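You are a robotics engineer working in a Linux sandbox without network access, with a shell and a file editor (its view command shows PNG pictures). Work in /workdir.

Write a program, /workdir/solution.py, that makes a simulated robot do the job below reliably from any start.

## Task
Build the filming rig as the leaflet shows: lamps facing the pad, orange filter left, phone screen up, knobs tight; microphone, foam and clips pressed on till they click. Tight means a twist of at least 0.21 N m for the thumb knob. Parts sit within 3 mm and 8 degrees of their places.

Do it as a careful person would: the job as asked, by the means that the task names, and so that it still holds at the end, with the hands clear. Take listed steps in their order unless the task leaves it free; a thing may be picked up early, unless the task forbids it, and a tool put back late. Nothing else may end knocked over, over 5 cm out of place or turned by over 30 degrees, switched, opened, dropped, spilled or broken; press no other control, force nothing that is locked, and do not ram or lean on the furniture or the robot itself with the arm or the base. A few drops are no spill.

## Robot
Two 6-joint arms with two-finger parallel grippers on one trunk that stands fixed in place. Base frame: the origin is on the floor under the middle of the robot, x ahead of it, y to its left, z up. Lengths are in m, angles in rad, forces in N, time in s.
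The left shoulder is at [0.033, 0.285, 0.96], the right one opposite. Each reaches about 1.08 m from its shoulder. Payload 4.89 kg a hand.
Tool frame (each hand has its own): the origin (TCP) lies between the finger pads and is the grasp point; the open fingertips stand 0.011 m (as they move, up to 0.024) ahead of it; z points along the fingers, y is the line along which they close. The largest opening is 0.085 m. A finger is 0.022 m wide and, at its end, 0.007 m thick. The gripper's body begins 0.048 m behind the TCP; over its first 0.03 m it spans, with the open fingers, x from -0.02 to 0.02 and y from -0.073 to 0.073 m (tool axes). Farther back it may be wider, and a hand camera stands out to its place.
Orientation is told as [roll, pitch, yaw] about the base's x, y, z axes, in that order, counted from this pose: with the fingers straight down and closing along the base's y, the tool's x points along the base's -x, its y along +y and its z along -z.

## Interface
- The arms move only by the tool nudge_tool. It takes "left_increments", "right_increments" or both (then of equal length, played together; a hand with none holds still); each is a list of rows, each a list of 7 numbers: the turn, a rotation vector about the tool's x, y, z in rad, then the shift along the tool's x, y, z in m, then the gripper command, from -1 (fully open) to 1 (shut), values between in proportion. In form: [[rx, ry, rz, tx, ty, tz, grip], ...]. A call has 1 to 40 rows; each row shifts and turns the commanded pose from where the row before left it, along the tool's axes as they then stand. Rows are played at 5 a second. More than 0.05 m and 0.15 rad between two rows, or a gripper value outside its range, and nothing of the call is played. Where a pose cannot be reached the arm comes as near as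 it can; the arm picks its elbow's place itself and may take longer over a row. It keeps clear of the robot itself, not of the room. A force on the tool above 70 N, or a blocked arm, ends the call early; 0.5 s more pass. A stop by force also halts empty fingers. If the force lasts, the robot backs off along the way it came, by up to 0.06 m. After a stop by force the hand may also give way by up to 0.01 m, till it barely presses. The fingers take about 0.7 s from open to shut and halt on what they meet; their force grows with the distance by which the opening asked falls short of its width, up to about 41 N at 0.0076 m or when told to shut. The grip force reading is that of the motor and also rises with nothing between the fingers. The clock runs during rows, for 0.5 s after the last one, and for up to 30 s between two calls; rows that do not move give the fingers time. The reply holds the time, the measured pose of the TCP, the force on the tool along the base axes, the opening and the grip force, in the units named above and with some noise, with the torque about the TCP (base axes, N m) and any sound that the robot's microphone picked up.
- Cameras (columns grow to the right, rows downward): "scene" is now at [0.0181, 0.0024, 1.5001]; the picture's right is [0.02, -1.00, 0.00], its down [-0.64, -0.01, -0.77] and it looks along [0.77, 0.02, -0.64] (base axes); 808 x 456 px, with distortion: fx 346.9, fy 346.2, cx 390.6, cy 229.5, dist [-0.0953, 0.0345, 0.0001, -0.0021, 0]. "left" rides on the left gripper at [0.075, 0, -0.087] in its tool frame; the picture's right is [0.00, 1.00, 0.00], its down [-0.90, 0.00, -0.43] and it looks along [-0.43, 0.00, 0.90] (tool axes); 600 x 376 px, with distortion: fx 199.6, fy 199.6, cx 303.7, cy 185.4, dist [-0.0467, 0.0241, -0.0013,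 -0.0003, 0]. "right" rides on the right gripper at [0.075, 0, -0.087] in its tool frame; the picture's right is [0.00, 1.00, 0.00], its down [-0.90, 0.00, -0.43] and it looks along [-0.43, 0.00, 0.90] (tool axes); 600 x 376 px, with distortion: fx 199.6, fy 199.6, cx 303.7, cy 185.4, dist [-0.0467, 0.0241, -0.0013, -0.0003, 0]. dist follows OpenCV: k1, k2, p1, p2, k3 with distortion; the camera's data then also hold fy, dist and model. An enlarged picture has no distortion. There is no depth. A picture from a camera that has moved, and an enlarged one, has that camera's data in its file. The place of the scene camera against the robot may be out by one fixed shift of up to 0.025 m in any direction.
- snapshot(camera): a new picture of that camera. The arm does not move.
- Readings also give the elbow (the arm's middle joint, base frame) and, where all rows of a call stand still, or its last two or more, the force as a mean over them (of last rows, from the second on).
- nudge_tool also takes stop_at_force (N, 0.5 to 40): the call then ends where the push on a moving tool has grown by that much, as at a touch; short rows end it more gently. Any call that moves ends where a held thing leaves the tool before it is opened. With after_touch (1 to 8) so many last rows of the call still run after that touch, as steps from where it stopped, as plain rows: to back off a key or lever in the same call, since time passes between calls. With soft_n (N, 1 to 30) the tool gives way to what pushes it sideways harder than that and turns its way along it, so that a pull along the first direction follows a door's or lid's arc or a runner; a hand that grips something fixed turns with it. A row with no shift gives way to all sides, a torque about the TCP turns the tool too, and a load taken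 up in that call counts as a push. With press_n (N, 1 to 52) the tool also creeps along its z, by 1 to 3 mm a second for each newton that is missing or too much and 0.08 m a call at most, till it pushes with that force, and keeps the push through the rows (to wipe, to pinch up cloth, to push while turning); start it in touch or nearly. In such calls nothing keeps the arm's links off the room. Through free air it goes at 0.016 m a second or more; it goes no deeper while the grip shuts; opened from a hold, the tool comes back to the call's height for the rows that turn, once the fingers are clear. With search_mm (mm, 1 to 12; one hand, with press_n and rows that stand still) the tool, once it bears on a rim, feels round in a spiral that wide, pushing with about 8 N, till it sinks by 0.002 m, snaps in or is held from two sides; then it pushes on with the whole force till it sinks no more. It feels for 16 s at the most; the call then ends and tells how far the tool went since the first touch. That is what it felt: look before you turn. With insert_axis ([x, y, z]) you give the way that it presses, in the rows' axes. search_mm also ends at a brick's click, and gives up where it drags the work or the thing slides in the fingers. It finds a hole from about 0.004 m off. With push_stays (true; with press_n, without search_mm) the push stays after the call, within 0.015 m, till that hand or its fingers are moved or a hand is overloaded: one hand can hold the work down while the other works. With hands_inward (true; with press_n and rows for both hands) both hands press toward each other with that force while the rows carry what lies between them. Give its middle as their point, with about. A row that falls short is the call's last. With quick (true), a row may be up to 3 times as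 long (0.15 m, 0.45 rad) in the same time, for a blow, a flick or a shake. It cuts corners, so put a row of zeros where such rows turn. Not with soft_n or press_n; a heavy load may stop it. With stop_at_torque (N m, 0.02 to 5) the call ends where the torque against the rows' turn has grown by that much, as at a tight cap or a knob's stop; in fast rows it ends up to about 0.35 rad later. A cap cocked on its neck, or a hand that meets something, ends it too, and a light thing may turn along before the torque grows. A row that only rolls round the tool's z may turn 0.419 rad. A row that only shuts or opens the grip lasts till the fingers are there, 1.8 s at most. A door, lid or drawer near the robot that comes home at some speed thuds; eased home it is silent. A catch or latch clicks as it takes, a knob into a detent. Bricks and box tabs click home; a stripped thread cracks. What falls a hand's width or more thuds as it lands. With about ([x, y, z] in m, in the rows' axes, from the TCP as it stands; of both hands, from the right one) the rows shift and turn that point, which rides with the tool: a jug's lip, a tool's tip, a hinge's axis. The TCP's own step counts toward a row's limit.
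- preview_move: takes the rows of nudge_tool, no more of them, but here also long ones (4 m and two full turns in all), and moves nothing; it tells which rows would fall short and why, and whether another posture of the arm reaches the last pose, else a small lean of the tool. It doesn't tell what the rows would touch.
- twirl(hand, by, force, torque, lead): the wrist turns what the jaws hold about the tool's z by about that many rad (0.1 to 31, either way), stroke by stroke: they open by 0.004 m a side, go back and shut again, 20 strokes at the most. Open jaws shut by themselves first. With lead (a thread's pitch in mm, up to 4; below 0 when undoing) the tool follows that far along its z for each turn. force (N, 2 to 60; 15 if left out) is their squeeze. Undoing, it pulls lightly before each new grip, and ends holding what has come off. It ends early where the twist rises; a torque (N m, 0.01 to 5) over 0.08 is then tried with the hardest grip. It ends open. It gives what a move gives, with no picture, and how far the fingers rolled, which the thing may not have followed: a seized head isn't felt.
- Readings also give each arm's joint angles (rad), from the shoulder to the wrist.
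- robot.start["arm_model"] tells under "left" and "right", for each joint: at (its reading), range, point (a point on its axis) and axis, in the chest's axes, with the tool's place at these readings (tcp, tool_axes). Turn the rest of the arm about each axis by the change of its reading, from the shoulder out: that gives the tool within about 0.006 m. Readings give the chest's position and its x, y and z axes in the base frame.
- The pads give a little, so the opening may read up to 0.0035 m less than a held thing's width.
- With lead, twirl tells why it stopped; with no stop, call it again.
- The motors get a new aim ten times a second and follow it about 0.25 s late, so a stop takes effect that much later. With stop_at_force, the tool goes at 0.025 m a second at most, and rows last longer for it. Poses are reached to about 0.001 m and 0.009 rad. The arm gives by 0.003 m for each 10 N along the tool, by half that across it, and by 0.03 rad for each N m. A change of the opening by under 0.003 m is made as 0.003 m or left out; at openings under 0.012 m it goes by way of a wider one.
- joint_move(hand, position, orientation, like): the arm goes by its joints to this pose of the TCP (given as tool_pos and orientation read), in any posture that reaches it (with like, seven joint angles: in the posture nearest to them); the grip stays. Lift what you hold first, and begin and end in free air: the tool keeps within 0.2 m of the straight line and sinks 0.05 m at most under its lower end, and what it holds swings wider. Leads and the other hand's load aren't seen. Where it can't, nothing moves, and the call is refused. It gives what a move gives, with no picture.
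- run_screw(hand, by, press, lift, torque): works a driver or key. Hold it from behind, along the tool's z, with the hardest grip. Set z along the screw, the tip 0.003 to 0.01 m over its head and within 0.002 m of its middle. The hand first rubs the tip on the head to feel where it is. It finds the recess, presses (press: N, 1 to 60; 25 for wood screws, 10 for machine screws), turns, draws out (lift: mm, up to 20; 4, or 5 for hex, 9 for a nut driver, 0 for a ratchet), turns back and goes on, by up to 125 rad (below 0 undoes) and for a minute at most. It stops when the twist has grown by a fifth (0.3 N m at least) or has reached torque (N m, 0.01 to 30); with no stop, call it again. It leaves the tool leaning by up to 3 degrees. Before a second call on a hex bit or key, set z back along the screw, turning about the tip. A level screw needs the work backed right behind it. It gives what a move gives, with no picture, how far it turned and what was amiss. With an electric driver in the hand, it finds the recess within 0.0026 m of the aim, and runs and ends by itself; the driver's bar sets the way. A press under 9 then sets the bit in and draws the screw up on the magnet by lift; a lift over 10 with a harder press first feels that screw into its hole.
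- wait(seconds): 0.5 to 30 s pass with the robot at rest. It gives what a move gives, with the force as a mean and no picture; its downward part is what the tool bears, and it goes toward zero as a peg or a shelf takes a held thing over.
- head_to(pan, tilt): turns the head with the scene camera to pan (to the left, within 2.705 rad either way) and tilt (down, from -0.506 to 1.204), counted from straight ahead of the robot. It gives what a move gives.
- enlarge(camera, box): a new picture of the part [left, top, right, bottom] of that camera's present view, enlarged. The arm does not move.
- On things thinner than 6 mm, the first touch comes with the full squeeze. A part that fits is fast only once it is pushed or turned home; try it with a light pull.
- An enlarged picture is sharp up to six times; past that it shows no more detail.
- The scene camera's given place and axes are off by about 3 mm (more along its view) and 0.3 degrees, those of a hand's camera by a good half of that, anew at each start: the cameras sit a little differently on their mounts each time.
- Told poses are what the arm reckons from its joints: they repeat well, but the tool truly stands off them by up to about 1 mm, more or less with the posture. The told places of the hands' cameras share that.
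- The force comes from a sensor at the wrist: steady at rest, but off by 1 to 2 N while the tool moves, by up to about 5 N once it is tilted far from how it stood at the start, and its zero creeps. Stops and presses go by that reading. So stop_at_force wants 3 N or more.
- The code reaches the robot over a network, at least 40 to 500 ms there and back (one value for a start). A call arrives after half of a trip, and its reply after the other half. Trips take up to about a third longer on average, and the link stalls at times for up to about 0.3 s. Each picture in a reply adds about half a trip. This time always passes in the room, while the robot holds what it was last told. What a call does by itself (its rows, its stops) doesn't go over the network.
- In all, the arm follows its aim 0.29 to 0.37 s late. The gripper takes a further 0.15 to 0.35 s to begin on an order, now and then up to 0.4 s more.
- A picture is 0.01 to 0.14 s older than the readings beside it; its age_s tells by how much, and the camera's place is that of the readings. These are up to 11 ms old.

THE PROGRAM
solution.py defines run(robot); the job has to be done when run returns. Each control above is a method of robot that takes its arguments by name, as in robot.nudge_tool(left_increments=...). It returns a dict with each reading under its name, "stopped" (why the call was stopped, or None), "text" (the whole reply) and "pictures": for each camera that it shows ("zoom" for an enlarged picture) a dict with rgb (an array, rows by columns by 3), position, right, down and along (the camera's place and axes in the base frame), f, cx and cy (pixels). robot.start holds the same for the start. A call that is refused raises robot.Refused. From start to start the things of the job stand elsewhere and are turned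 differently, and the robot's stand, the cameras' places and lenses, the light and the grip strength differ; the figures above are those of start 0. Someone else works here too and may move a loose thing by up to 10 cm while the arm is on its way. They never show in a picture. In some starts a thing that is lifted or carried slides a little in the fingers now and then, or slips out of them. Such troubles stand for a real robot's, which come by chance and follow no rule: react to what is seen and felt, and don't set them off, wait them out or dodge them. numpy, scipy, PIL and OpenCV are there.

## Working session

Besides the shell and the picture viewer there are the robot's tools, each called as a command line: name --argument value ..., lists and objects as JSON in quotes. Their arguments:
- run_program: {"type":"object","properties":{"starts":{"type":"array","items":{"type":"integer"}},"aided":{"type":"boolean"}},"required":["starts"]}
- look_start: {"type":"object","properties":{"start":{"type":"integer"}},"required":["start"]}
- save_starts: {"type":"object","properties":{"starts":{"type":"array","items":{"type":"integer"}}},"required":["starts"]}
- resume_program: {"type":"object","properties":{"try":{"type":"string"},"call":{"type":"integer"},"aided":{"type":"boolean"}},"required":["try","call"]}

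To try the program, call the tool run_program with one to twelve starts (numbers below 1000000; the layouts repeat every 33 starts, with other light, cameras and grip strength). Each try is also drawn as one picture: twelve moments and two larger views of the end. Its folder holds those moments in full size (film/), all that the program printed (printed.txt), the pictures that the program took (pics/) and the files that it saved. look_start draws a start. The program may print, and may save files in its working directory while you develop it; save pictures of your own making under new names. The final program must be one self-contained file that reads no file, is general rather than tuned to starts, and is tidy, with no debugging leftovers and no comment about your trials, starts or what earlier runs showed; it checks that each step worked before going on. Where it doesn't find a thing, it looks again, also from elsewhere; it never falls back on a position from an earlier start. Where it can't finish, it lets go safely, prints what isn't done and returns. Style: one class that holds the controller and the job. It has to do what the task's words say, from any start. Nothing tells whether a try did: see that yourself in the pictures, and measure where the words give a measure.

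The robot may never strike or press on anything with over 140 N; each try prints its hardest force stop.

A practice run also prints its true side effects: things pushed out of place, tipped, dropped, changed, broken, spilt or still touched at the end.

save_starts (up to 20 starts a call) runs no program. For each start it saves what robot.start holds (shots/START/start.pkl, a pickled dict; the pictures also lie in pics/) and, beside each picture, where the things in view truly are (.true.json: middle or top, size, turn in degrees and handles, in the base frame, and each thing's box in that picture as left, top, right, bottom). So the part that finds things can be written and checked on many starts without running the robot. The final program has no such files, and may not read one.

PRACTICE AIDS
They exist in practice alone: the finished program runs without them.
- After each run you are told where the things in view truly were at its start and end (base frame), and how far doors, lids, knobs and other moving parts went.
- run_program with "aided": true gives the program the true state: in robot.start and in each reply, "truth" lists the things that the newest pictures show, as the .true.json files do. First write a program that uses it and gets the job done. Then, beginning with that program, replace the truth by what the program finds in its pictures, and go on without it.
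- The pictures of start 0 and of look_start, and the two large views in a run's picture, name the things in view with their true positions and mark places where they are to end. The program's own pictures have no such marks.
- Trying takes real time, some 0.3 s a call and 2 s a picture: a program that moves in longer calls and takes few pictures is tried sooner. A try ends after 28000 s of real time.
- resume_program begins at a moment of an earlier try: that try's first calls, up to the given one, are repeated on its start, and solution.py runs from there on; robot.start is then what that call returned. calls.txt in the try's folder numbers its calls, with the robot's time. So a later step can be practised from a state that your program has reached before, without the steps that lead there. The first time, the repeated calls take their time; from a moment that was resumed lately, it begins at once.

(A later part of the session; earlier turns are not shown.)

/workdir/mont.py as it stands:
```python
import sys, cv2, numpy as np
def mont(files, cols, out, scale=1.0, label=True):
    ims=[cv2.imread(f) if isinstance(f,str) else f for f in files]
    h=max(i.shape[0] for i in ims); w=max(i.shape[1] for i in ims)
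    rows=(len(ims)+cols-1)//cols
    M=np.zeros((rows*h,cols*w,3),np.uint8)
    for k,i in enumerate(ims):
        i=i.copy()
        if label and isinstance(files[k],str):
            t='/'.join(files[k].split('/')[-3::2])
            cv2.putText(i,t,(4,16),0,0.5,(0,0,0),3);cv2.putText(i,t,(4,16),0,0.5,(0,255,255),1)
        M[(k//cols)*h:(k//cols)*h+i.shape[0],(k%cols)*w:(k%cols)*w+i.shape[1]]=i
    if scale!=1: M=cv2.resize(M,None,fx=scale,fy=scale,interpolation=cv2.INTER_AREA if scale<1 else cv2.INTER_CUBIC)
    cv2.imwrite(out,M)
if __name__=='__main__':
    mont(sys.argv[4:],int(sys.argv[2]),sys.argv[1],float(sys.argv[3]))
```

```bash
cd /workdir
cat > base0.py <<'EOF'
import numpy as np, cv2, json, sys
from scipy.spatial.transform import Rotation
DOWN=np.diag([-1.,1,-1])
SIDE={'left':-1.0,'right':1.0}
def pose(p=(0,0,0),R=None):
    T=np.eye(4); T[:3,3]=p
    if R is not None: T[:3,:3]=R
    return T
def rot(v): return Rotation.from_rotvec(v).as_matrix()
def rv(R): return Rotation.from_matrix(R).as_rotvec()
def rz(a): return rot([0,0,a])
def ry(a): return rot([0,a,0])
def rx(a): return rot([a,0,0])
def inv(T): return pose(-T[:3,:3].T@T[:3,3],T[:3,:3].T)
def tool(p,rpy): return pose(p,Rotation.from_euler('xyz',rpy).as_matrix()@DOWN)
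UP,FORE,OFF,WR,TL=0.425,0.392,0.134,0.1,0.242
def ik(hand,T):
    s=SIDE[hand]; m=np.array([1,s,1.])
    T=np.asarray(T)
    z=T[...,:3,2]*m; x=T[...,:3,0]*m
    W=T[...,:3,3]*m-np.array([0.06,-0.42,0.96])-TL*z
    rho=np.hypot(W[...,0],W[...,1])
    q1=np.arctan2(W[...,1],W[...,0])-np.arcsin(np.clip(OFF/rho,-1,1))
    u=np.stack([np.cos(q1),np.sin(q1),0*q1],-1); n=np.stack([-np.sin(q1),np.cos(q1),0*q1],-1)
    d=np.cross(z,n); d/=np.linalg.norm(d,axis=-1,keepdims=True)
    q5=np.arccos(np.clip(-(z*n).sum(-1),-1,1))
    phi=np.arctan2((d*u).sum(-1),d[...,2])
    A=W-WR*d
    a,b=(A*u).sum(-1),A[...,2]; L=np.hypot(a,b)
    q3=np.arccos(np.clip((L*L-UP**2-FORE**2)/(2*UP*FORE),-1,1))
    q2=np.arctan2(a,b)-np.arctan2(FORE*np.sin(q3),UP+FORE*np.cos(q3))
    q4=q2+q3-phi+np.pi/2
    q6=np.arctan2((np.cross(-d,x)*z).sum(-1),(-d*x).sum(-1))
    return np.stack([q1,q2,q3,q4,q5,q6],-1),L
class Ctl:
    def __init__(s,robot):
        s.r=robot; s.last=robot.start
        s.cmd={h:s.meas(h) for h in SIDE}; s.grip={h:-1.0 for h in SIDE}
        s.cam={h:robot.start['pictures'][h] for h in SIDE}
        s.f=open('log.txt','w')
    def log(s,*a):
        print(*a,file=s.f,flush=True)
    def meas(s,h): return tool(s.last[h+'_tool_pos'],s.last[h+'_orientation'])
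    def show(s,h,tag=''):
        r=s.last
        s.log(tag,r['time_s'],r[h+'_tool_pos'],r[h+'_orientation'],'F',r[h+'_ft_force'],'M',r[h+'_ft_torque'],'w',r[h+'_opening'],r[h+'_grasp_force'],r['stopped'],[l for l in r['text'].split('\n') if not l.startswith(('left','right','chest','head','time'))])
    def move(s,h,*Ts,step=0.04,**kw):
        rows=[];A=s.cmd[h]
        for B in Ts:
            d=B[:3,3]-A[:3,3]; qa,qb=ik(h,A)[0],ik(h,B)[0]
            w=rv(A[:3,:3].T@B[:3,:3])
            spin=qb[5]-qa[5] if abs(qb[5]-qa[5])>1.0 else 0.0
            w=rv(A[:3,:3].T@B[:3,:3]@rz(-spin))
            n=int(max(1,np.ceil(np.linalg.norm(d)/step),np.ceil((np.linalg.norm(w)+abs(spin))/0.14)))
            P=A
            for i in range(1,n+1):
                Q=pose(A[:3,3]+d*i/n,A[:3,:3]@rot(w*i/n)@rz(spin*i/n))
                D=inv(P)@Q; rows.append([*map(float,rv(D[:3,:3])),*map(float,D[:3,3]),s.grip[h]]); P=Q
            A=B
        for i in range(0,len(rows),40):
            s.last=s.r.nudge_tool(**{h+'_increments':rows[i:i+40]},**kw)
            if s.last['stopped']:
                s.cmd[h]=s.meas(h); s.show(h,'STOP'); return False
        s.cmd[h]=A
        return True
    def open(s,h,w):
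        s.grip[h]=float(np.clip(1-2*w/0.085,-1,1))
        s.last=s.r.nudge_tool(**{h+'_increments':[[0,0,0,0,0,0,s.grip[h]]]})
    def zoom(s,h,p,radius):
        c=s.cam[h]; C=s.meas(h)@pose([0.075,0,-0.087],np.array([[0,1,0],[-0.9032,0,-0.4293],[-0.4293,0,0.9032]]).T)
        q=(inv(C)@np.r_[p,1])[:3]; x,y=q[:2]/q[2]; r2=x*x+y*y; k=1+c['dist'][0]*r2+c['dist'][1]*r2*r2
        u,v=c['cx']+c['f']*x*k,c['cy']+c['f']*y*k
        hh=min(188,max(31.4,c['f']*radius/q[2])); hw=hh*600/376
        u=np.clip(u,hw,600-hw); v=np.clip(v,hh,376-hh)
        return s.r.enlarge(camera=h,box=[float(u-hw),float(v-hh),float(u+hw),float(v+hh)])['pictures']['zoom']
EOF
python3 - <<'EOF'
import pickle,numpy as np
from base0 import *
np.set_printoptions(precision=3,suppress=True)
for s in [0,1,5]:
    st=pickle.load(open(f'shots/{s}/start.pkl','rb'))
    for h in SIDE:
        print(h,ik(h,tool(st[h+'_tool_pos'],st[h+'_orientation']))[0],st[h+'_joint angles'])
print(ik('right',tool([0.8504, 0.0002, 0.9996],[-0.003, -0.801, 0.005])),[0.417, 0.792, 0.0, 1.196, 2.744, 1.866, 0.297])
for s in range(0,33,3):
    st=pickle.load(open(f'shots/{s}/start.pkl','rb'))
    for h in ['left','right']:
        c=st['pictures'][h]; T=tool(st[h+'_tool_pos'],st[h+'_orientation'])
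        C=inv(T)@pose(c['position'],np.array([c['right'],c['down'],c['along']]).T)
        print(s,h,C[:3,3]*1000,C[:3,2],c['f'],c['fy'],c['cx'],c['cy'],c['dist'],c['rgb'].shape)
    c=st['pictures']['scene'];print('   ',c['position'],c['f'],c['rgb'].shape,st['head pan, tilt'],st['chest position'],st['arm_model']['right']['point'][0])
EOF
```

```text
left [0.196 0.252 1.693 1.947 1.572 0.192] [0.195, 0.253, 0.0, 1.693, 1.948, 1.569, 0.192]
right [0.012 0.081 1.636 1.717 1.571 0.012] [0.012, 0.082, 0.0, 1.635, 1.717, 1.571, 0.012]
left [0.165 0.013 1.758 1.77  1.571 0.165] [0.164, 0.012, 0.0, 1.758, 1.77, 1.571, 0.164]
right [ 0.074 -0.077  1.849  1.771  1.571  0.074] [0.075, -0.077, 0.0, 1.848, 1.772, 1.571, 0.075]
left [0.063 0.16  1.682 1.842 1.569 0.063] [0.063, 0.161, 0.0, 1.681, 1.84, 1.573, 0.063]
right [-0.049  0.152  1.765  1.916  1.571 -0.046] [-0.049, 0.152, 0.0, 1.765, 1.916, 1.571, -0.045]
(array([0.417, 0.793, 1.195, 2.744, 1.276, 0.296]), np.float64(0.6757771589197465)) [0.417, 0.792, 0.0, 1.196, 2.744, 1.866, 0.297]
0 left [ 75.031   0.726 -86.552] [-0.429  0.001  0.903] 199.6 199.6 303.7 185.4 [-0.047  0.024 -0.001 -0.     0.   ] (376, 600, 3)
0 right [ 75.9   1.  -87.1] [-0.429 -0.     0.903] 199.6 199.6 303.7 185.4 [-0.047  0.024 -0.001 -0.     0.   ] (376, 600, 3)
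    [0.018 0.002 1.5  ] 346.9 (456, 808, 3) [0.023, 0.698] [-0.0, 0.0, 0.96] [0.06, -0.42, 0.0]
3 left [ 74.473  -0.549 -86.651] [-0.432  0.002  0.902] 199.6 199.6 303.7 185.4 [-0.047  0.024 -0.001 -0.     0.   ] (376, 600, 3)
3 right [ 74.299   0.749 -87.1  ] [-0.431  0.001  0.903] 199.6 199.6 303.7 185.4 [-0.047  0.024 -0.001 -0.     0.   ] (376, 600, 3)
    [ 0.016 -0.004  1.496] 419.8 (456, 808, 3) [-0.038, 0.738] [0.0001, 0.0001, 0.9601] [0.06, -0.42, 0.0]
6 left [ 74.499  -0.549 -86.8  ] [-0.43  -0.     0.903] 199.6 199.6 303.7 185.4 [-0.047  0.024 -0.001 -0.     0.   ] (376, 600, 3)
6 right [ 74.3    -0.149 -87.2  ] [-0.431  0.     0.903] 199.6 199.6 303.7 185.4 [-0.047  0.024 -0.001 -0.     0.   ] (376, 600, 3)
    [0.015 0.003 1.495] 335.1 (456, 808, 3) [0.028, 0.747] [-0.0, 0.0, 0.9601] [0.06, -0.42, 0.0]
9 left [ 74.629  -0.747 -86.647] [-0.429  0.     0.903] 199.6 199.6 303.7 185.4 [-0.047  0.024 -0.001 -0.     0.   ] (376, 600, 3)
9 right [ 74.024  -0.574 -87.25 ] [-0.43  -0.001  0.903] 199.6 199.6 303.7 185.4 [-0.047  0.024 -0.001 -0.     0.   ] (376, 600, 3)
    [0.015 0.01  1.496] 318.3 (456, 808, 3) [0.101, 0.744] [-0.0, -0.0002, 0.9599] [0.06, -0.42, 0.0]
12 left [ 75.2   0.6 -86.9] [-0.43  -0.001  0.903] 199.6 199.6 303.7 185.4 [-0.047  0.024 -0.001 -0.     0.   ] (376, 600, 3)
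12 right [ 75.403   0.698 -87.2  ] [-0.431  0.     0.902] 199.6 199.6 303.7 185.4 [-0.047  0.024 -0.001 -0.     0.   ] (376, 600, 3)
    [0.017 0.004 1.498] 418.3 (456, 808, 3) [0.037, 0.721] [-0.0001, 0.0001, 0.9601] [0.06, -0.42, 0.0]
15 left [ 75.099  -0.55  -86.8  ] [-0.429  0.     0.903] 199.6 199.6 303.7 185.4 [-0.047  0.024 -0.001 -0.     0.   ] (376, 600, 3)
15 right [ 74.6  -0.6 -87.2] [-0.43   0.001  0.903] 199.6 199.6 303.7 185.4 [-0.047  0.024 -0.001 -0.     0.   ] (376, 600, 3)
    [0.015 0.021 1.497] 354.2 (456, 808, 3) [0.201, 0.726] [0.0, 0.0, 0.9598] [0.06, -0.42, 0.0]
18 left [ 74.1   0.1 -86.8] [-0.431 -0.001  0.902] 199.6 199.6 303.7 185.4 [-0.047  0.024 -0.001 -0.     0.   ] (376, 600, 3)
18 right [ 75.2   0.8 -86.7] [-0.431 -0.002  0.902] 199.6 199.6 303.7 185.4 [-0.047  0.024 -0.001 -0.     0.   ] (376, 600, 3)
    [0.017 0.009 1.499] 399.7 (456, 808, 3) [0.091, 0.709] [-0.0, 0.0, 0.9599] [0.06, -0.42, 0.0]
21 left [ 75.7  -0.3 -86.8] [-0.43  -0.     0.903] 199.6 199.6 303.7 185.4 [-0.047  0.024 -0.001 -0.     0.   ] (376, 600, 3)
21 right [ 75.6  -0.7 -87.3] [-0.43  -0.001  0.903] 199.6 199.6 303.7 185.4 [-0.047  0.024 -0.001 -0.     0.   ] (376, 600, 3)
    [ 0.015 -0.005  1.496] 361.9 (456, 808, 3) [-0.045, 0.744] [-0.0, 0.0001, 0.9602] [0.06, -0.42, 0.0]
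24 left [ 74.201   0.352 -86.7  ] [-0.431  0.001  0.902] 199.6 199.6 303.7 185.4 [-0.047  0.024 -0.001 -0.     0.   ] (376, 600, 3)
24 right [ 74.698   1.224 -87.298] [-0.431 -0.     0.902] 199.6 199.6 303.7 185.4 [-0.047  0.024 -0.001 -0.     0.   ] (376, 600, 3)
    [0.016 0.008 1.498] 336.9 (456, 808, 3) [0.082, 0.724] [0.0, 0.0001, 0.9601] [0.06, -0.42, 0.0]
27 left [ 75.5     0.026 -86.9  ] [-0.431  0.001  0.902] 199.6 199.6 303.7 185.4 [-0.047  0.024 -0.001 -0.     0.   ] (376, 600, 3)
27 right [ 76.    0.1 -87.1] [-0.43   0.001  0.903] 199.6 199.6 303.7 185.4 [-0.047  0.024 -0.001 -0.     0.   ] (376, 600, 3)
    [0.016 0.009 1.497] 387.9 (456, 808, 3) [0.091, 0.733] [-0.0, -0.0002, 0.9598] [0.06, -0.42, 0.0]
30 left [ 74.699  -0.449 -86.8  ] [-0.43   0.001  0.903] 199.6 199.6 303.7 185.4 [-0.047  0.024 -0.001 -0.     0.   ] (376, 600, 3)
30 right [ 74.1    -0.174 -87.1  ] [-0.43   0.002  0.903] 199.6 199.6 303.7 185.4 [-0.047  0.024 -0.001 -0.     0.   ] (376, 600, 3)
    [ 0.016 -0.     1.496] 410.1 (456, 808, 3) [0.0, 0.735] [0.0, 0.0001, 0.9601] [0.06, -0.42, 0.0]
```

```bash
cd /workdir; cat > solution.py <<'EOF'
import sys,os; sys.path.insert(0,'/workdir')
from base0 import *
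import pickle
S=int(os.getcwd().split('start')[-1])
def B(x,y,z=0.0): # start 2 base frame -> world
    return np.array([0.763,0.069,0.74])+rz(np.radians(-89))@np.array([x,y,z])
JOBS={2:[('right','shoeR',B(0.087,-0.04,0.012),0.025),('right','sockR',B(0.112,0.045,0.03),0.03),('right','ring',B(0.06,0.07,0.015),0.02),('right','base',B(0,0,0.01),0.1),
 ('right','lamp',[0.679,-0.188,0.772],0.04),('right','filter',[0.745,-0.23,0.774],0.04),('right','foam',[0.797,-0.437,0.755],0.025),('right','mic',[0.89,-0.335,0.792],0.06),('right','phone',[0.73,-0.335,0.76],0.07),('right','stud',[0.9,-0.145,0.905],0.025),('right','uprt',[0.9,-0.145,0.834],0.1),
 ('left','shoeL',B(-0.087,-0.04,0.012),0.025),('left','bat',[0.619,0.402,0.759],0.03),('left','bridge',[0.79,0.477,0.764],0.09),('left','bridgeA',[0.70,0.477,0.764],0.04),('left','bridgeB',[0.79,0.477,0.764],0.05),('left','knob',[0.829,0.287,0.757],0.025),('left','pad',[0.877,0.378,0.754],0.06)],
 7:[('right','lampA',[0.587,-0.224,0.756],0.04),('left','lampB',[0.61,0.166,0.76],0.04),('left','clip',[0.788,0.224,0.757],0.04),('left','bridge',[0.864,0.425,0.754],0.09)],
 17:[], 0:[('left','clipU',[0.811,0.206,0.752],0.04)]}
def run(robot):
    c=Ctl(robot); out={}
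    park={'left':tool([0.5,0.45,1.1],[0,0,0]),'right':tool([0.5,-0.45,1.1],[0,0,0])}
    for h in SIDE: c.move(h,park[h])
    prev=None
    for h,name,p,rad in JOBS[S]:
        p=np.array(p)
        if prev and prev!=h: c.move(prev,park[prev])
        prev=h; out[name]=[]
        for yaw,pitch in [(-2.6,0),(-1.57,0),(0,0),(1.57,0),(2.6,0),(0,-0.42),(2.6,0.3),(1.57,-0.5),(-1.57,-0.5)]:
            R=rz(yaw)@ry(pitch)@DOWN
            for hh in np.arange(max(0.06,rad*1.3),0.3,0.02):
                T=pose(p-R@np.array([0.02,0,hh]),R)
                near=min(np.hypot(*(T[:2,3]-u)) for u in ([0.9,-0.145],[0.907,0.276],[0.9,-0.195],[0.915,0.236],[0.949,0.261]))
                if T[2,3]>(0.96 if near<0.125 else 0.87 if name=='mic' else 0.83): break
            q,L=ik(h,T)
            if L>0.805 or abs(q[5])>3.0: continue
            A=c.cmd[h].copy(); 
            if np.linalg.norm(A[:3,3]-T[:3,3])>0.06:
                A[2,3]=max(A[2,3],0.96); Bq=T.copy(); Bq[2,3]=max(T[2,3],0.96)
                ok=c.move(h,A,Bq,T)
            else: ok=c.move(h,T)
            c.show(h,name)
            if not ok: return
            c.last=robot.wait(seconds=0.5)
            pic=c.zoom(h,p,rad); pic['T']=c.meas(h); pic['hand']=h
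            out[name].append(pic)
    pickle.dump(out,open(f'/workdir/tmp/close{S}.pkl','wb'))
EOF
```

```text
(no output)
```

run_program --starts '[2,7,0]'

```text
start 2: the program ran to its end; ended at 888 s after 456 calls; force stops 0; side effects: none; picture: runs/007_start2/film.png
truly, at the start (base frame, m): rig base middle [0.763, 0.069, 0.76], turned -89.0 degrees; linen stage pad middle [0.877, 0.378, 0.754], turned -89.0 degrees; shoe lamp middle [0.663, 0.308, 0.772], turned -12.0 degrees; lamp battery middle [0.619, 0.402, 0.759], turned -123.0 degrees; orange lamp filter middle [0.753, 0.363, 0.774], turned -91.0 degrees; rig upright middle [0.907, 0.276, 0.834], turned -91.0 degrees; shoe lamp middle [0.679, -0.188, 0.772], turned -7.0 degrees; lamp battery middle [0.887, -0.278, 0.767], turned -111.0 degrees; blue lamp filter middle [0.745, -0.23, 0.774], turned -90.0 degrees; rig upright middle [0.9, -0.145, 0.834], turned -90.0 degrees; phone bridge middle [0.79, 0.477, 0.764], turned -1.0 degrees; phone middle [0.73, -0.335, 0.76], turned 0.0 degrees; microphone middle [0.89, -0.335, 0.792], turned -90.0 degrees; foam windshield middle [0.797, -0.437, 0.755], turned -131.0 degrees; thumb knob middle [0.829, 0.287, 0.757], turned 62.0 degrees; phone clip middle [0.926, 0.232, 0.753], turned -90.0 degrees
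truly, at the end (base frame, m): rig base middle [0.763, 0.069, 0.76], turned -89.0 degrees; linen stage pad middle [0.877, 0.378, 0.754], turned -89.0 degrees; shoe lamp middle [0.663, 0.308, 0.772], turned -12.0 degrees; lamp battery middle [0.619, 0.402, 0.759], turned -123.0 degrees; orange lamp filter middle [0.753, 0.363, 0.774], turned -91.0 degrees; rig upright middle [0.907, 0.276, 0.834], turned -91.0 degrees; shoe lamp middle [0.679, -0.188, 0.772], turned -7.0 degrees; lamp battery middle [0.887, -0.278, 0.767], turned -111.0 degrees; blue lamp filter middle [0.745, -0.23, 0.774], turned -90.0 degrees; rig upright middle [0.9, -0.145, 0.834], turned -90.0 degrees; phone bridge middle [0.79, 0.477, 0.764], turned -1.0 degrees; phone middle [0.73, -0.335, 0.76], turned 0.0 degrees; microphone middle [0.89, -0.335, 0.792], turned -90.0 degrees; foam windshield middle [0.797, -0.437, 0.755], turned -131.0 degrees; thumb knob middle [0.829, 0.287, 0.757], turned 62.0 degrees; phone clip middle [0.926, 0.232, 0.753], turned -90.0 degrees

start 7: the program ran to its end; ended at 233 s after 111 calls; force stops 0; side effects: none; picture: runs/007_start7/film.png
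truly, at the start (base frame, m): rig base middle [0.781, -0.012, 0.76], turned -169.0 degrees; linen stage pad middle [0.869, 0.326, 0.754], turned -91.0 degrees; shoe lamp middle [0.61, 0.166, 0.76], turned 128.0 degrees; lamp battery middle [0.729, 0.147, 0.753], turned -176.0 degrees; orange lamp filter middle [0.756, 0.314, 0.774], turned -87.0 degrees; rig upright middle [0.915, 0.236, 0.834], turned -87.0 degrees; shoe lamp middle [0.587, -0.224, 0.756], turned 18.0 degrees; lamp battery middle [0.851, -0.459, 0.745], turned 95.0 degrees; blue lamp filter middle [0.745, -0.28, 0.774], turned -90.0 degrees; rig upright middle [0.9, -0.195, 0.834], turned -90.0 degrees; phone bridge middle [0.864, 0.425, 0.754], turned -4.0 degrees; phone middle [0.73, -0.385, 0.76], turned 0.0 degrees; microphone middle [0.89, -0.385, 0.792], turned -90.0 degrees; foam windshield middle [0.881, -0.335, 0.765], turned -29.0 degrees; thumb knob middle [0.665, 0.262, 0.757], turned 150.0 degrees; phone clip middle [0.788, 0.224, 0.757], turned -133.0 degrees
truly, at the end (base frame, m): rig base middle [0.781, -0.012, 0.76], turned -169.0 degrees; linen stage pad middle [0.869, 0.326, 0.754], turned -91.0 degrees; shoe lamp middle [0.61, 0.166, 0.76], turned 128.0 degrees; lamp battery middle [0.729, 0.147, 0.753], turned -176.0 degrees; orange lamp filter middle [0.756, 0.314, 0.774], turned -87.0 degrees; rig upright middle [0.915, 0.236, 0.834], turned -87.0 degrees; shoe lamp middle [0.587, -0.224, 0.756], turned 18.0 degrees; lamp battery middle [0.851, -0.459, 0.745], turned 95.0 degrees; blue lamp filter middle [0.745, -0.28, 0.774], turned -90.0 degrees; rig upright middle [0.9, -0.195, 0.834], turned -90.0 degrees; phone bridge middle [0.864, 0.425, 0.754], turned -4.0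 degrees; phone middle [0.73, -0.385, 0.76], turned 0.0 degrees; microphone middle [0.89, -0.385, 0.792], turned -90.0 degrees; foam windshield middle [0.881, -0.335, 0.765], turned -29.0 degrees; thumb knob middle [0.665, 0.262, 0.757], turned 150.0 degrees; phone clip middle [0.788, 0.224, 0.757], turned -133.0 degrees

start 0: the program ran to its end; ended at 66 s after 29 calls; force stops 0; side effects: none; picture: runs/007_start0/film.png
truly, at the start (base frame, m): rig base middle [0.824, 0.054, 0.76], turned -90.0 degrees; linen stage pad middle [0.934, 0.349, 0.754], turned -3.0 degrees; shoe lamp middle [0.675, 0.228, 0.772], turned 144.0 degrees; lamp battery middle [0.69, 0.316, 0.767], turned 59.0 degrees; orange lamp filter middle [0.795, 0.348, 0.774], turned -91.0 degrees; rig upright middle [0.949, 0.261, 0.834], turned -91.0 degrees; shoe lamp middle [0.722, -0.174, 0.772], turned 73.0 degrees; lamp battery middle [0.844, -0.424, 0.745], turned 82.0 degrees; blue lamp filter middle [0.795, -0.23, 0.774], turned -90.0 degrees; rig upright middle [0.95, -0.145, 0.834], turned -90.0 degrees; phone bridge middle [0.831, 0.462, 0.764], turned -1.0 degrees; phone middle [0.78, -0.335, 0.76], turned 0.0 degrees; microphone middle [0.94, -0.335, 0.792], turned -90.0 degrees; foam windshield middle [0.94, -0.245, 0.765], turned -90.0 degrees; thumb knob middle [0.748, 0.266, 0.757], turned -173.0 degrees; phone clip middle [0.811, 0.206, 0.752], turned 79.0 degrees
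truly, at the end (base frame, m): rig base middle [0.824, 0.054, 0.76], turned -90.0 degrees; linen stage pad middle [0.934, 0.349, 0.754], turned -3.0 degrees; shoe lamp middle [0.675, 0.228, 0.772], turned 144.0 degrees; lamp battery middle [0.69, 0.316, 0.767], turned 59.0 degrees; orange lamp filter middle [0.795, 0.348, 0.774], turned -91.0 degrees; rig upright middle [0.949, 0.261, 0.834], turned -91.0 degrees; shoe lamp middle [0.722, -0.174, 0.772], turned 73.0 degrees; lamp battery middle [0.844, -0.424, 0.745], turned 82.0 degrees; blue lamp filter middle [0.795, -0.23, 0.774], turned -90.0 degrees; rig upright middle [0.95, -0.145, 0.834], turned -90.0 degrees; phone bridge middle [0.831, 0.462, 0.764], turned -1.0 degrees; phone middle [0.78, -0.335, 0.76], turned 0.0 degrees; microphone middle [0.94, -0.335, 0.792], turned -90.0 degrees; foam windshield middle [0.94, -0.245, 0.765], turned -90.0 degrees; thumb knob middle [0.748, 0.266, 0.757], turned -173.0 degrees; phone clip middle [0.811, 0.206, 0.752], turned 79.0 degrees
```

```bash
cd /workdir; grep STOP runs/007*/log.txt; python3 - <<'EOF'
import pickle,cv2
from mont import mont
for S in (2,7,0):
    d=pickle.load(open(f'tmp/close{S}.pkl','rb'))
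    for n,l in d.items():
        print(S,n,len(l),[round(p['f']) for p in l])
        if l: mont([p['rgb'][...,::-1] for p in l],3,f'tmp/c{S}_{n}.png')
EOF
```

```text
2 shoeR 9 [1189, 1189, 1189, 1189, 1189, 1189, 1189, 1189, 1189]
2 sockR 9 [964, 1184, 1184, 966, 966, 961, 1075, 964, 966]
2 ring 8 [1189, 1189, 1189, 1190, 1189, 1190, 1187, 1189]
2 base 7 [398, 398, 399, 400, 398, 399, 401]
2 lamp 9 [722, 712, 705, 719, 727, 698, 802, 724, 714]
2 filter 9 [727, 717, 702, 714, 728, 695, 804, 719, 719]
2 foam 9 [1191, 1189, 1187, 1188, 1190, 1188, 1189, 1188, 1187]
2 mic 9 [593, 583, 565, 796, 585, 500, 577, 512, 870]
2 phone 9 [484, 474, 464, 476, 486, 459, 474, 483, 473]
2 stud 5 [1134, 1123, 1104, 1189, 1110]
2 uprt 5 [395, 393, 389, 424, 426]
2 shoeL 9 [1164, 1164, 1161, 1158, 1155, 1155, 1185, 1175, 1158]
2 bat 9 [1169, 1141, 1152, 1157, 1163, 1161, 956, 1118, 1152]
2 bridge 9 [833, 950, 593, 433, 321, 318, 494, 1116, 1169]
2 bridgeA 9 [1122, 1146, 1112, 960, 742, 745, 716, 1145, 1164]
2 bridgeB 9 [1148, 1145, 916, 619, 379, 377, 1169, 196, 1163]
2 knob 9 [1167, 1158, 1158, 1158, 1158, 1158, 1158, 1158, 1158]
2 pad 9 [1186, 1184, 1184, 1183, 1175, 1175, 1175, 1175, 1175]
7 lampA 9 [809, 808, 809, 809, 808, 810, 890, 806, 809]
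7 lampB 9 [1172, 1170, 1169, 1164, 1163, 1163, 1181, 1173, 1003]
7 clip 9 [1167, 1164, 1160, 1160, 1158, 1158, 1188, 1189, 250]
7 bridge 9 [824, 470, 350, 218, 196, 196, 1143, 945, 860]
0 clipU 9 [1164, 1166, 1163, 1160, 1157, 1157, 1189, 1158, 1157]
```

```bash
cd /workdir; grep -E "bridge |shoeL" runs/007_start2/log.txt | cut -c1-150 | head -12
```

```text
shoeL 501.3 [0.6633, 0.208, 0.9878] [0.0, -0.004, 2.932] F [-0.9, -0.5, 0.6] M [0.03, -0.11, -0.02] w 0.0853 0.1 None []
shoeL 507.9 [0.665, 0.2309, 0.9878] [0.075, 0.002, 3.002] F [-0.6, -0.7, 0.3] M [0.08, -0.09, -0.01] w 0.0853 0.1 None []
shoeL 516.7 [0.6653, 0.2672, 0.9893] [0.195, -0.05, 3.109] F [-0.7, -0.4, 0.3] M [0.06, -0.1, 0.0] w 0.0853 0.0 None []
shoeL 525.5 [0.6619, 0.3024, 0.9905] [0.293, -0.128, -3.075] F [-0.6, 0.2, 0.2] M [-0.03, -0.09, 0.02] w 0.0853 0.0 None []
shoeL 532.1 [0.6576, 0.3239, 0.992] [0.359, -0.204, -3.018] F [-0.6, 0.7, 0.1] M [-0.11, -0.08, 0.05] w 0.0853 0.0 None []
shoeL 534.4 [0.6579, 0.3248, 0.992] [0.359, -0.204, -3.018] F [-0.7, 0.9, 0.3] M [-0.13, -0.1, 0.06] w 0.0853 0.0 None []
shoeL 541.8 [0.6862, 0.311, 1.0126] [-0.203, -0.049, -0.334] F [-0.6, 0.2, 0.1] M [-0.06, -0.08, 0.0] w 0.0853 0.0 None []
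shoeL 547.2 [0.6398, 0.3395, 0.9803] [0.279, -0.838, -1.513] F [-1.3, 3.2, 1.9] M [-0.13, -0.03, -0.01] w 0.0853 0.2 None []
shoeL 556.0 [0.6487, 0.3017, 0.9946] [-0.189, -0.139, 1.874] F [0.0, -0.8, 0.5] M [0.06, 0.03, -0.01] w 0.0853 0.1 None []
bridge 624.8 [0.5995, 0.1252, 1.0863] [-0.655, -0.14, 0.616] F [-1.1, 1.4, 2.1] M [-0.06, 0.03, -0.03] w 0.0853 0.1 None []
bridge 631.4 [0.5855, 0.1323, 1.0743] [-0.498, 0.468, 1.485] F [-0.7, 1.7, 1.3] M [-0.14, 0.02, -0.07] w 0.0853 0.1 None []
bridge 640.4 [0.5707, 0.1261, 1.0751] [0.371, 0.569, 2.934] F [-0.7, 1.2, 1.7] M [-0.06, 0.03, -0.05] w 0.0853 0.2 None []
```

View /workdir/tmp/c2_shoeR.png

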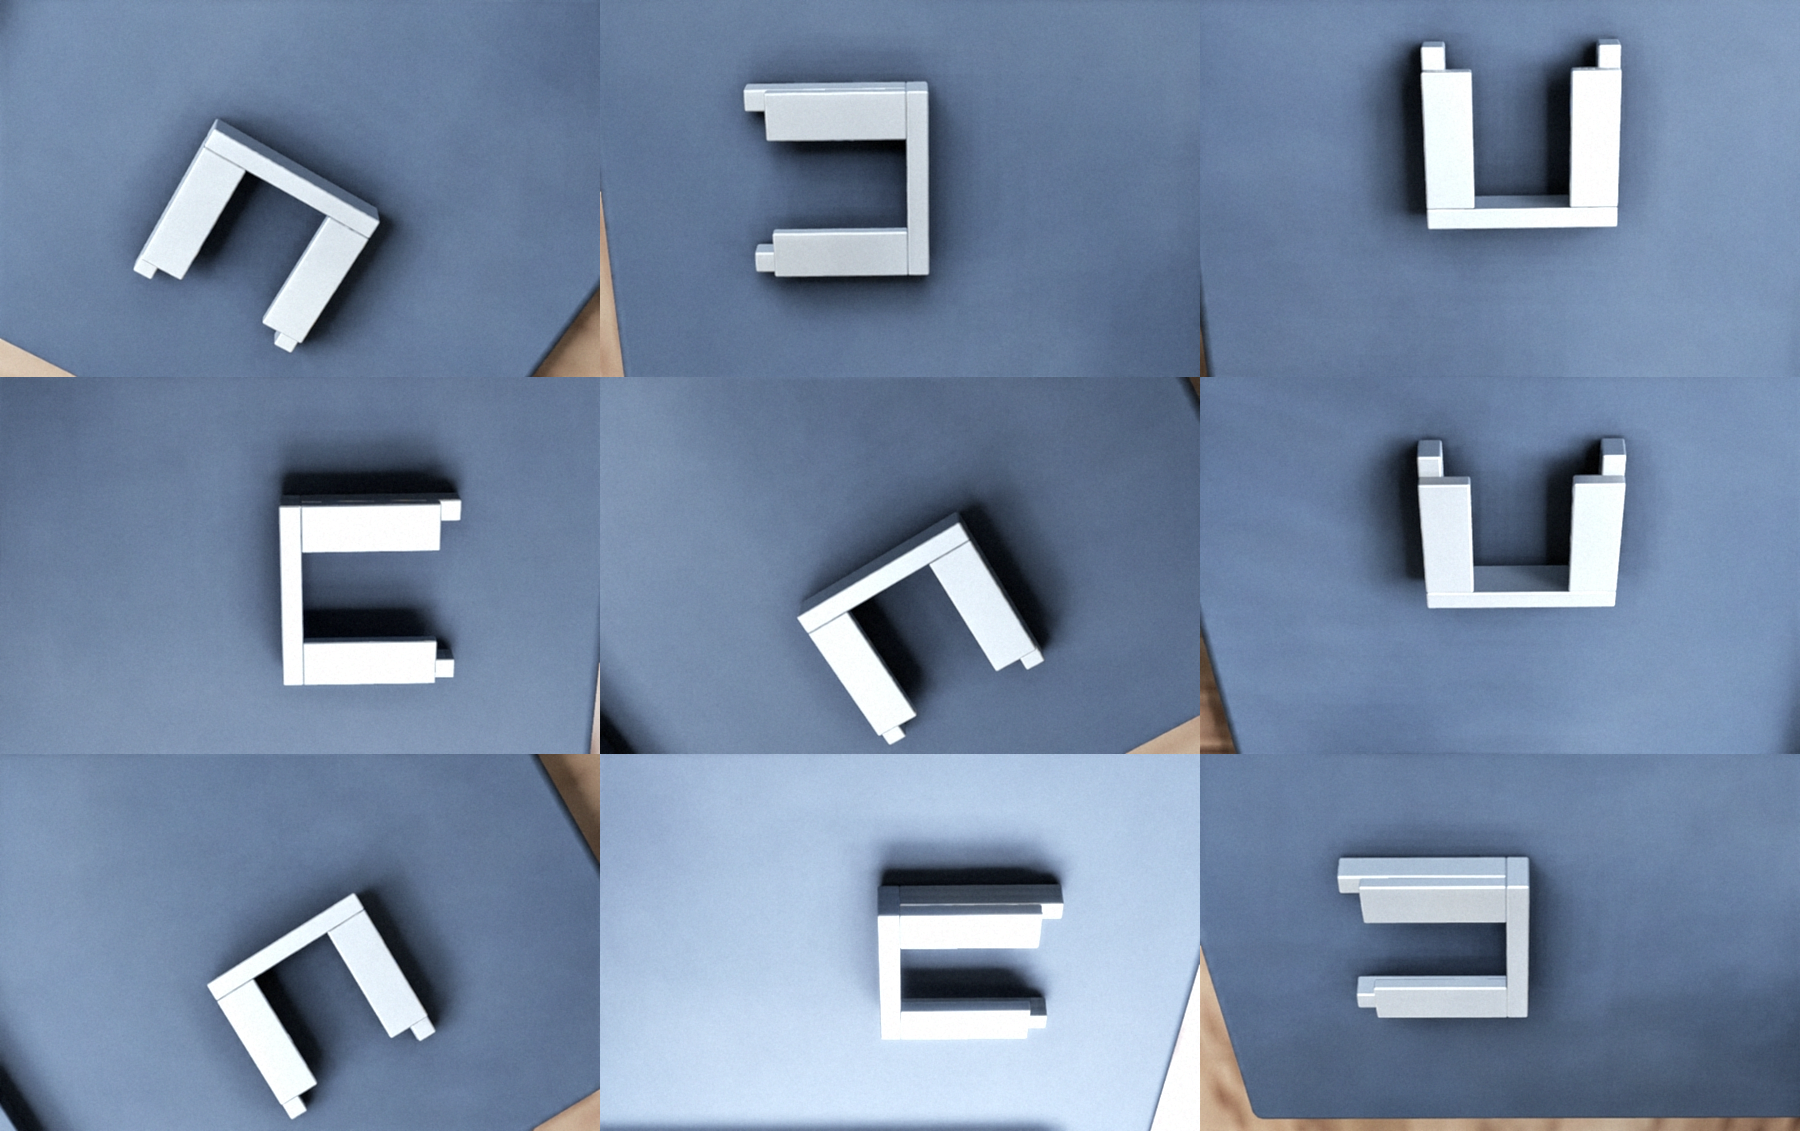

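```bash
cd /workdir; sed -i 's/spin=qb\[5\]-qa\[5\] if abs/spin=SIDE[h]*(qb[5]-qa[5]) if abs/' base0.py
python3 - <<'EOF'
import re
s=open('base0.py').read()
s=s.replace("""        s.cmd[h]=A
        return True""","""        s.cmd[h]=A
        if np.linalg.norm(s.meas(h)[:3,3]-A[:3,3])>0.006 and not kw:
            s.show(h,'SHORT'); s.cmd[h]=s.meas(h); return False
        return True""")
open('base0.py','w').write(s)
import pickle,cv2
from mont import mont
d=pickle.load(open('tmp/close2.pkl','rb')); e=pickle.load(open('tmp/close7.pkl','rb'))
g=lambda d,n,ks:[d[n][k]['rgb'][...,::-1] for k in ks]
mont(g(d,'lamp',[0,1,2,5,7,8])+g(e,'lampA',[0,1,2,5,7,8]),3,'tmp/a.png')
mont(g(d,'filter',[1,5,7])+g(d,'foam',[0,1,2])+g(d,'mic',[2,5,7])+g(d,'stud',[1,3])+g(d,'sockR',[5]),3,'tmp/b.png')
EOF
cp tmp/close2.pkl tmp/close2r.pkl; cp tmp/close7.pkl tmp/close7r.pkl
sed -i "s/for h,name,p,rad in JOBS\[S\]:/for h,name,p,rad in [j for j in JOBS[S] if j[0]=='left']:/" solution.py
```

```text
(no output)
```

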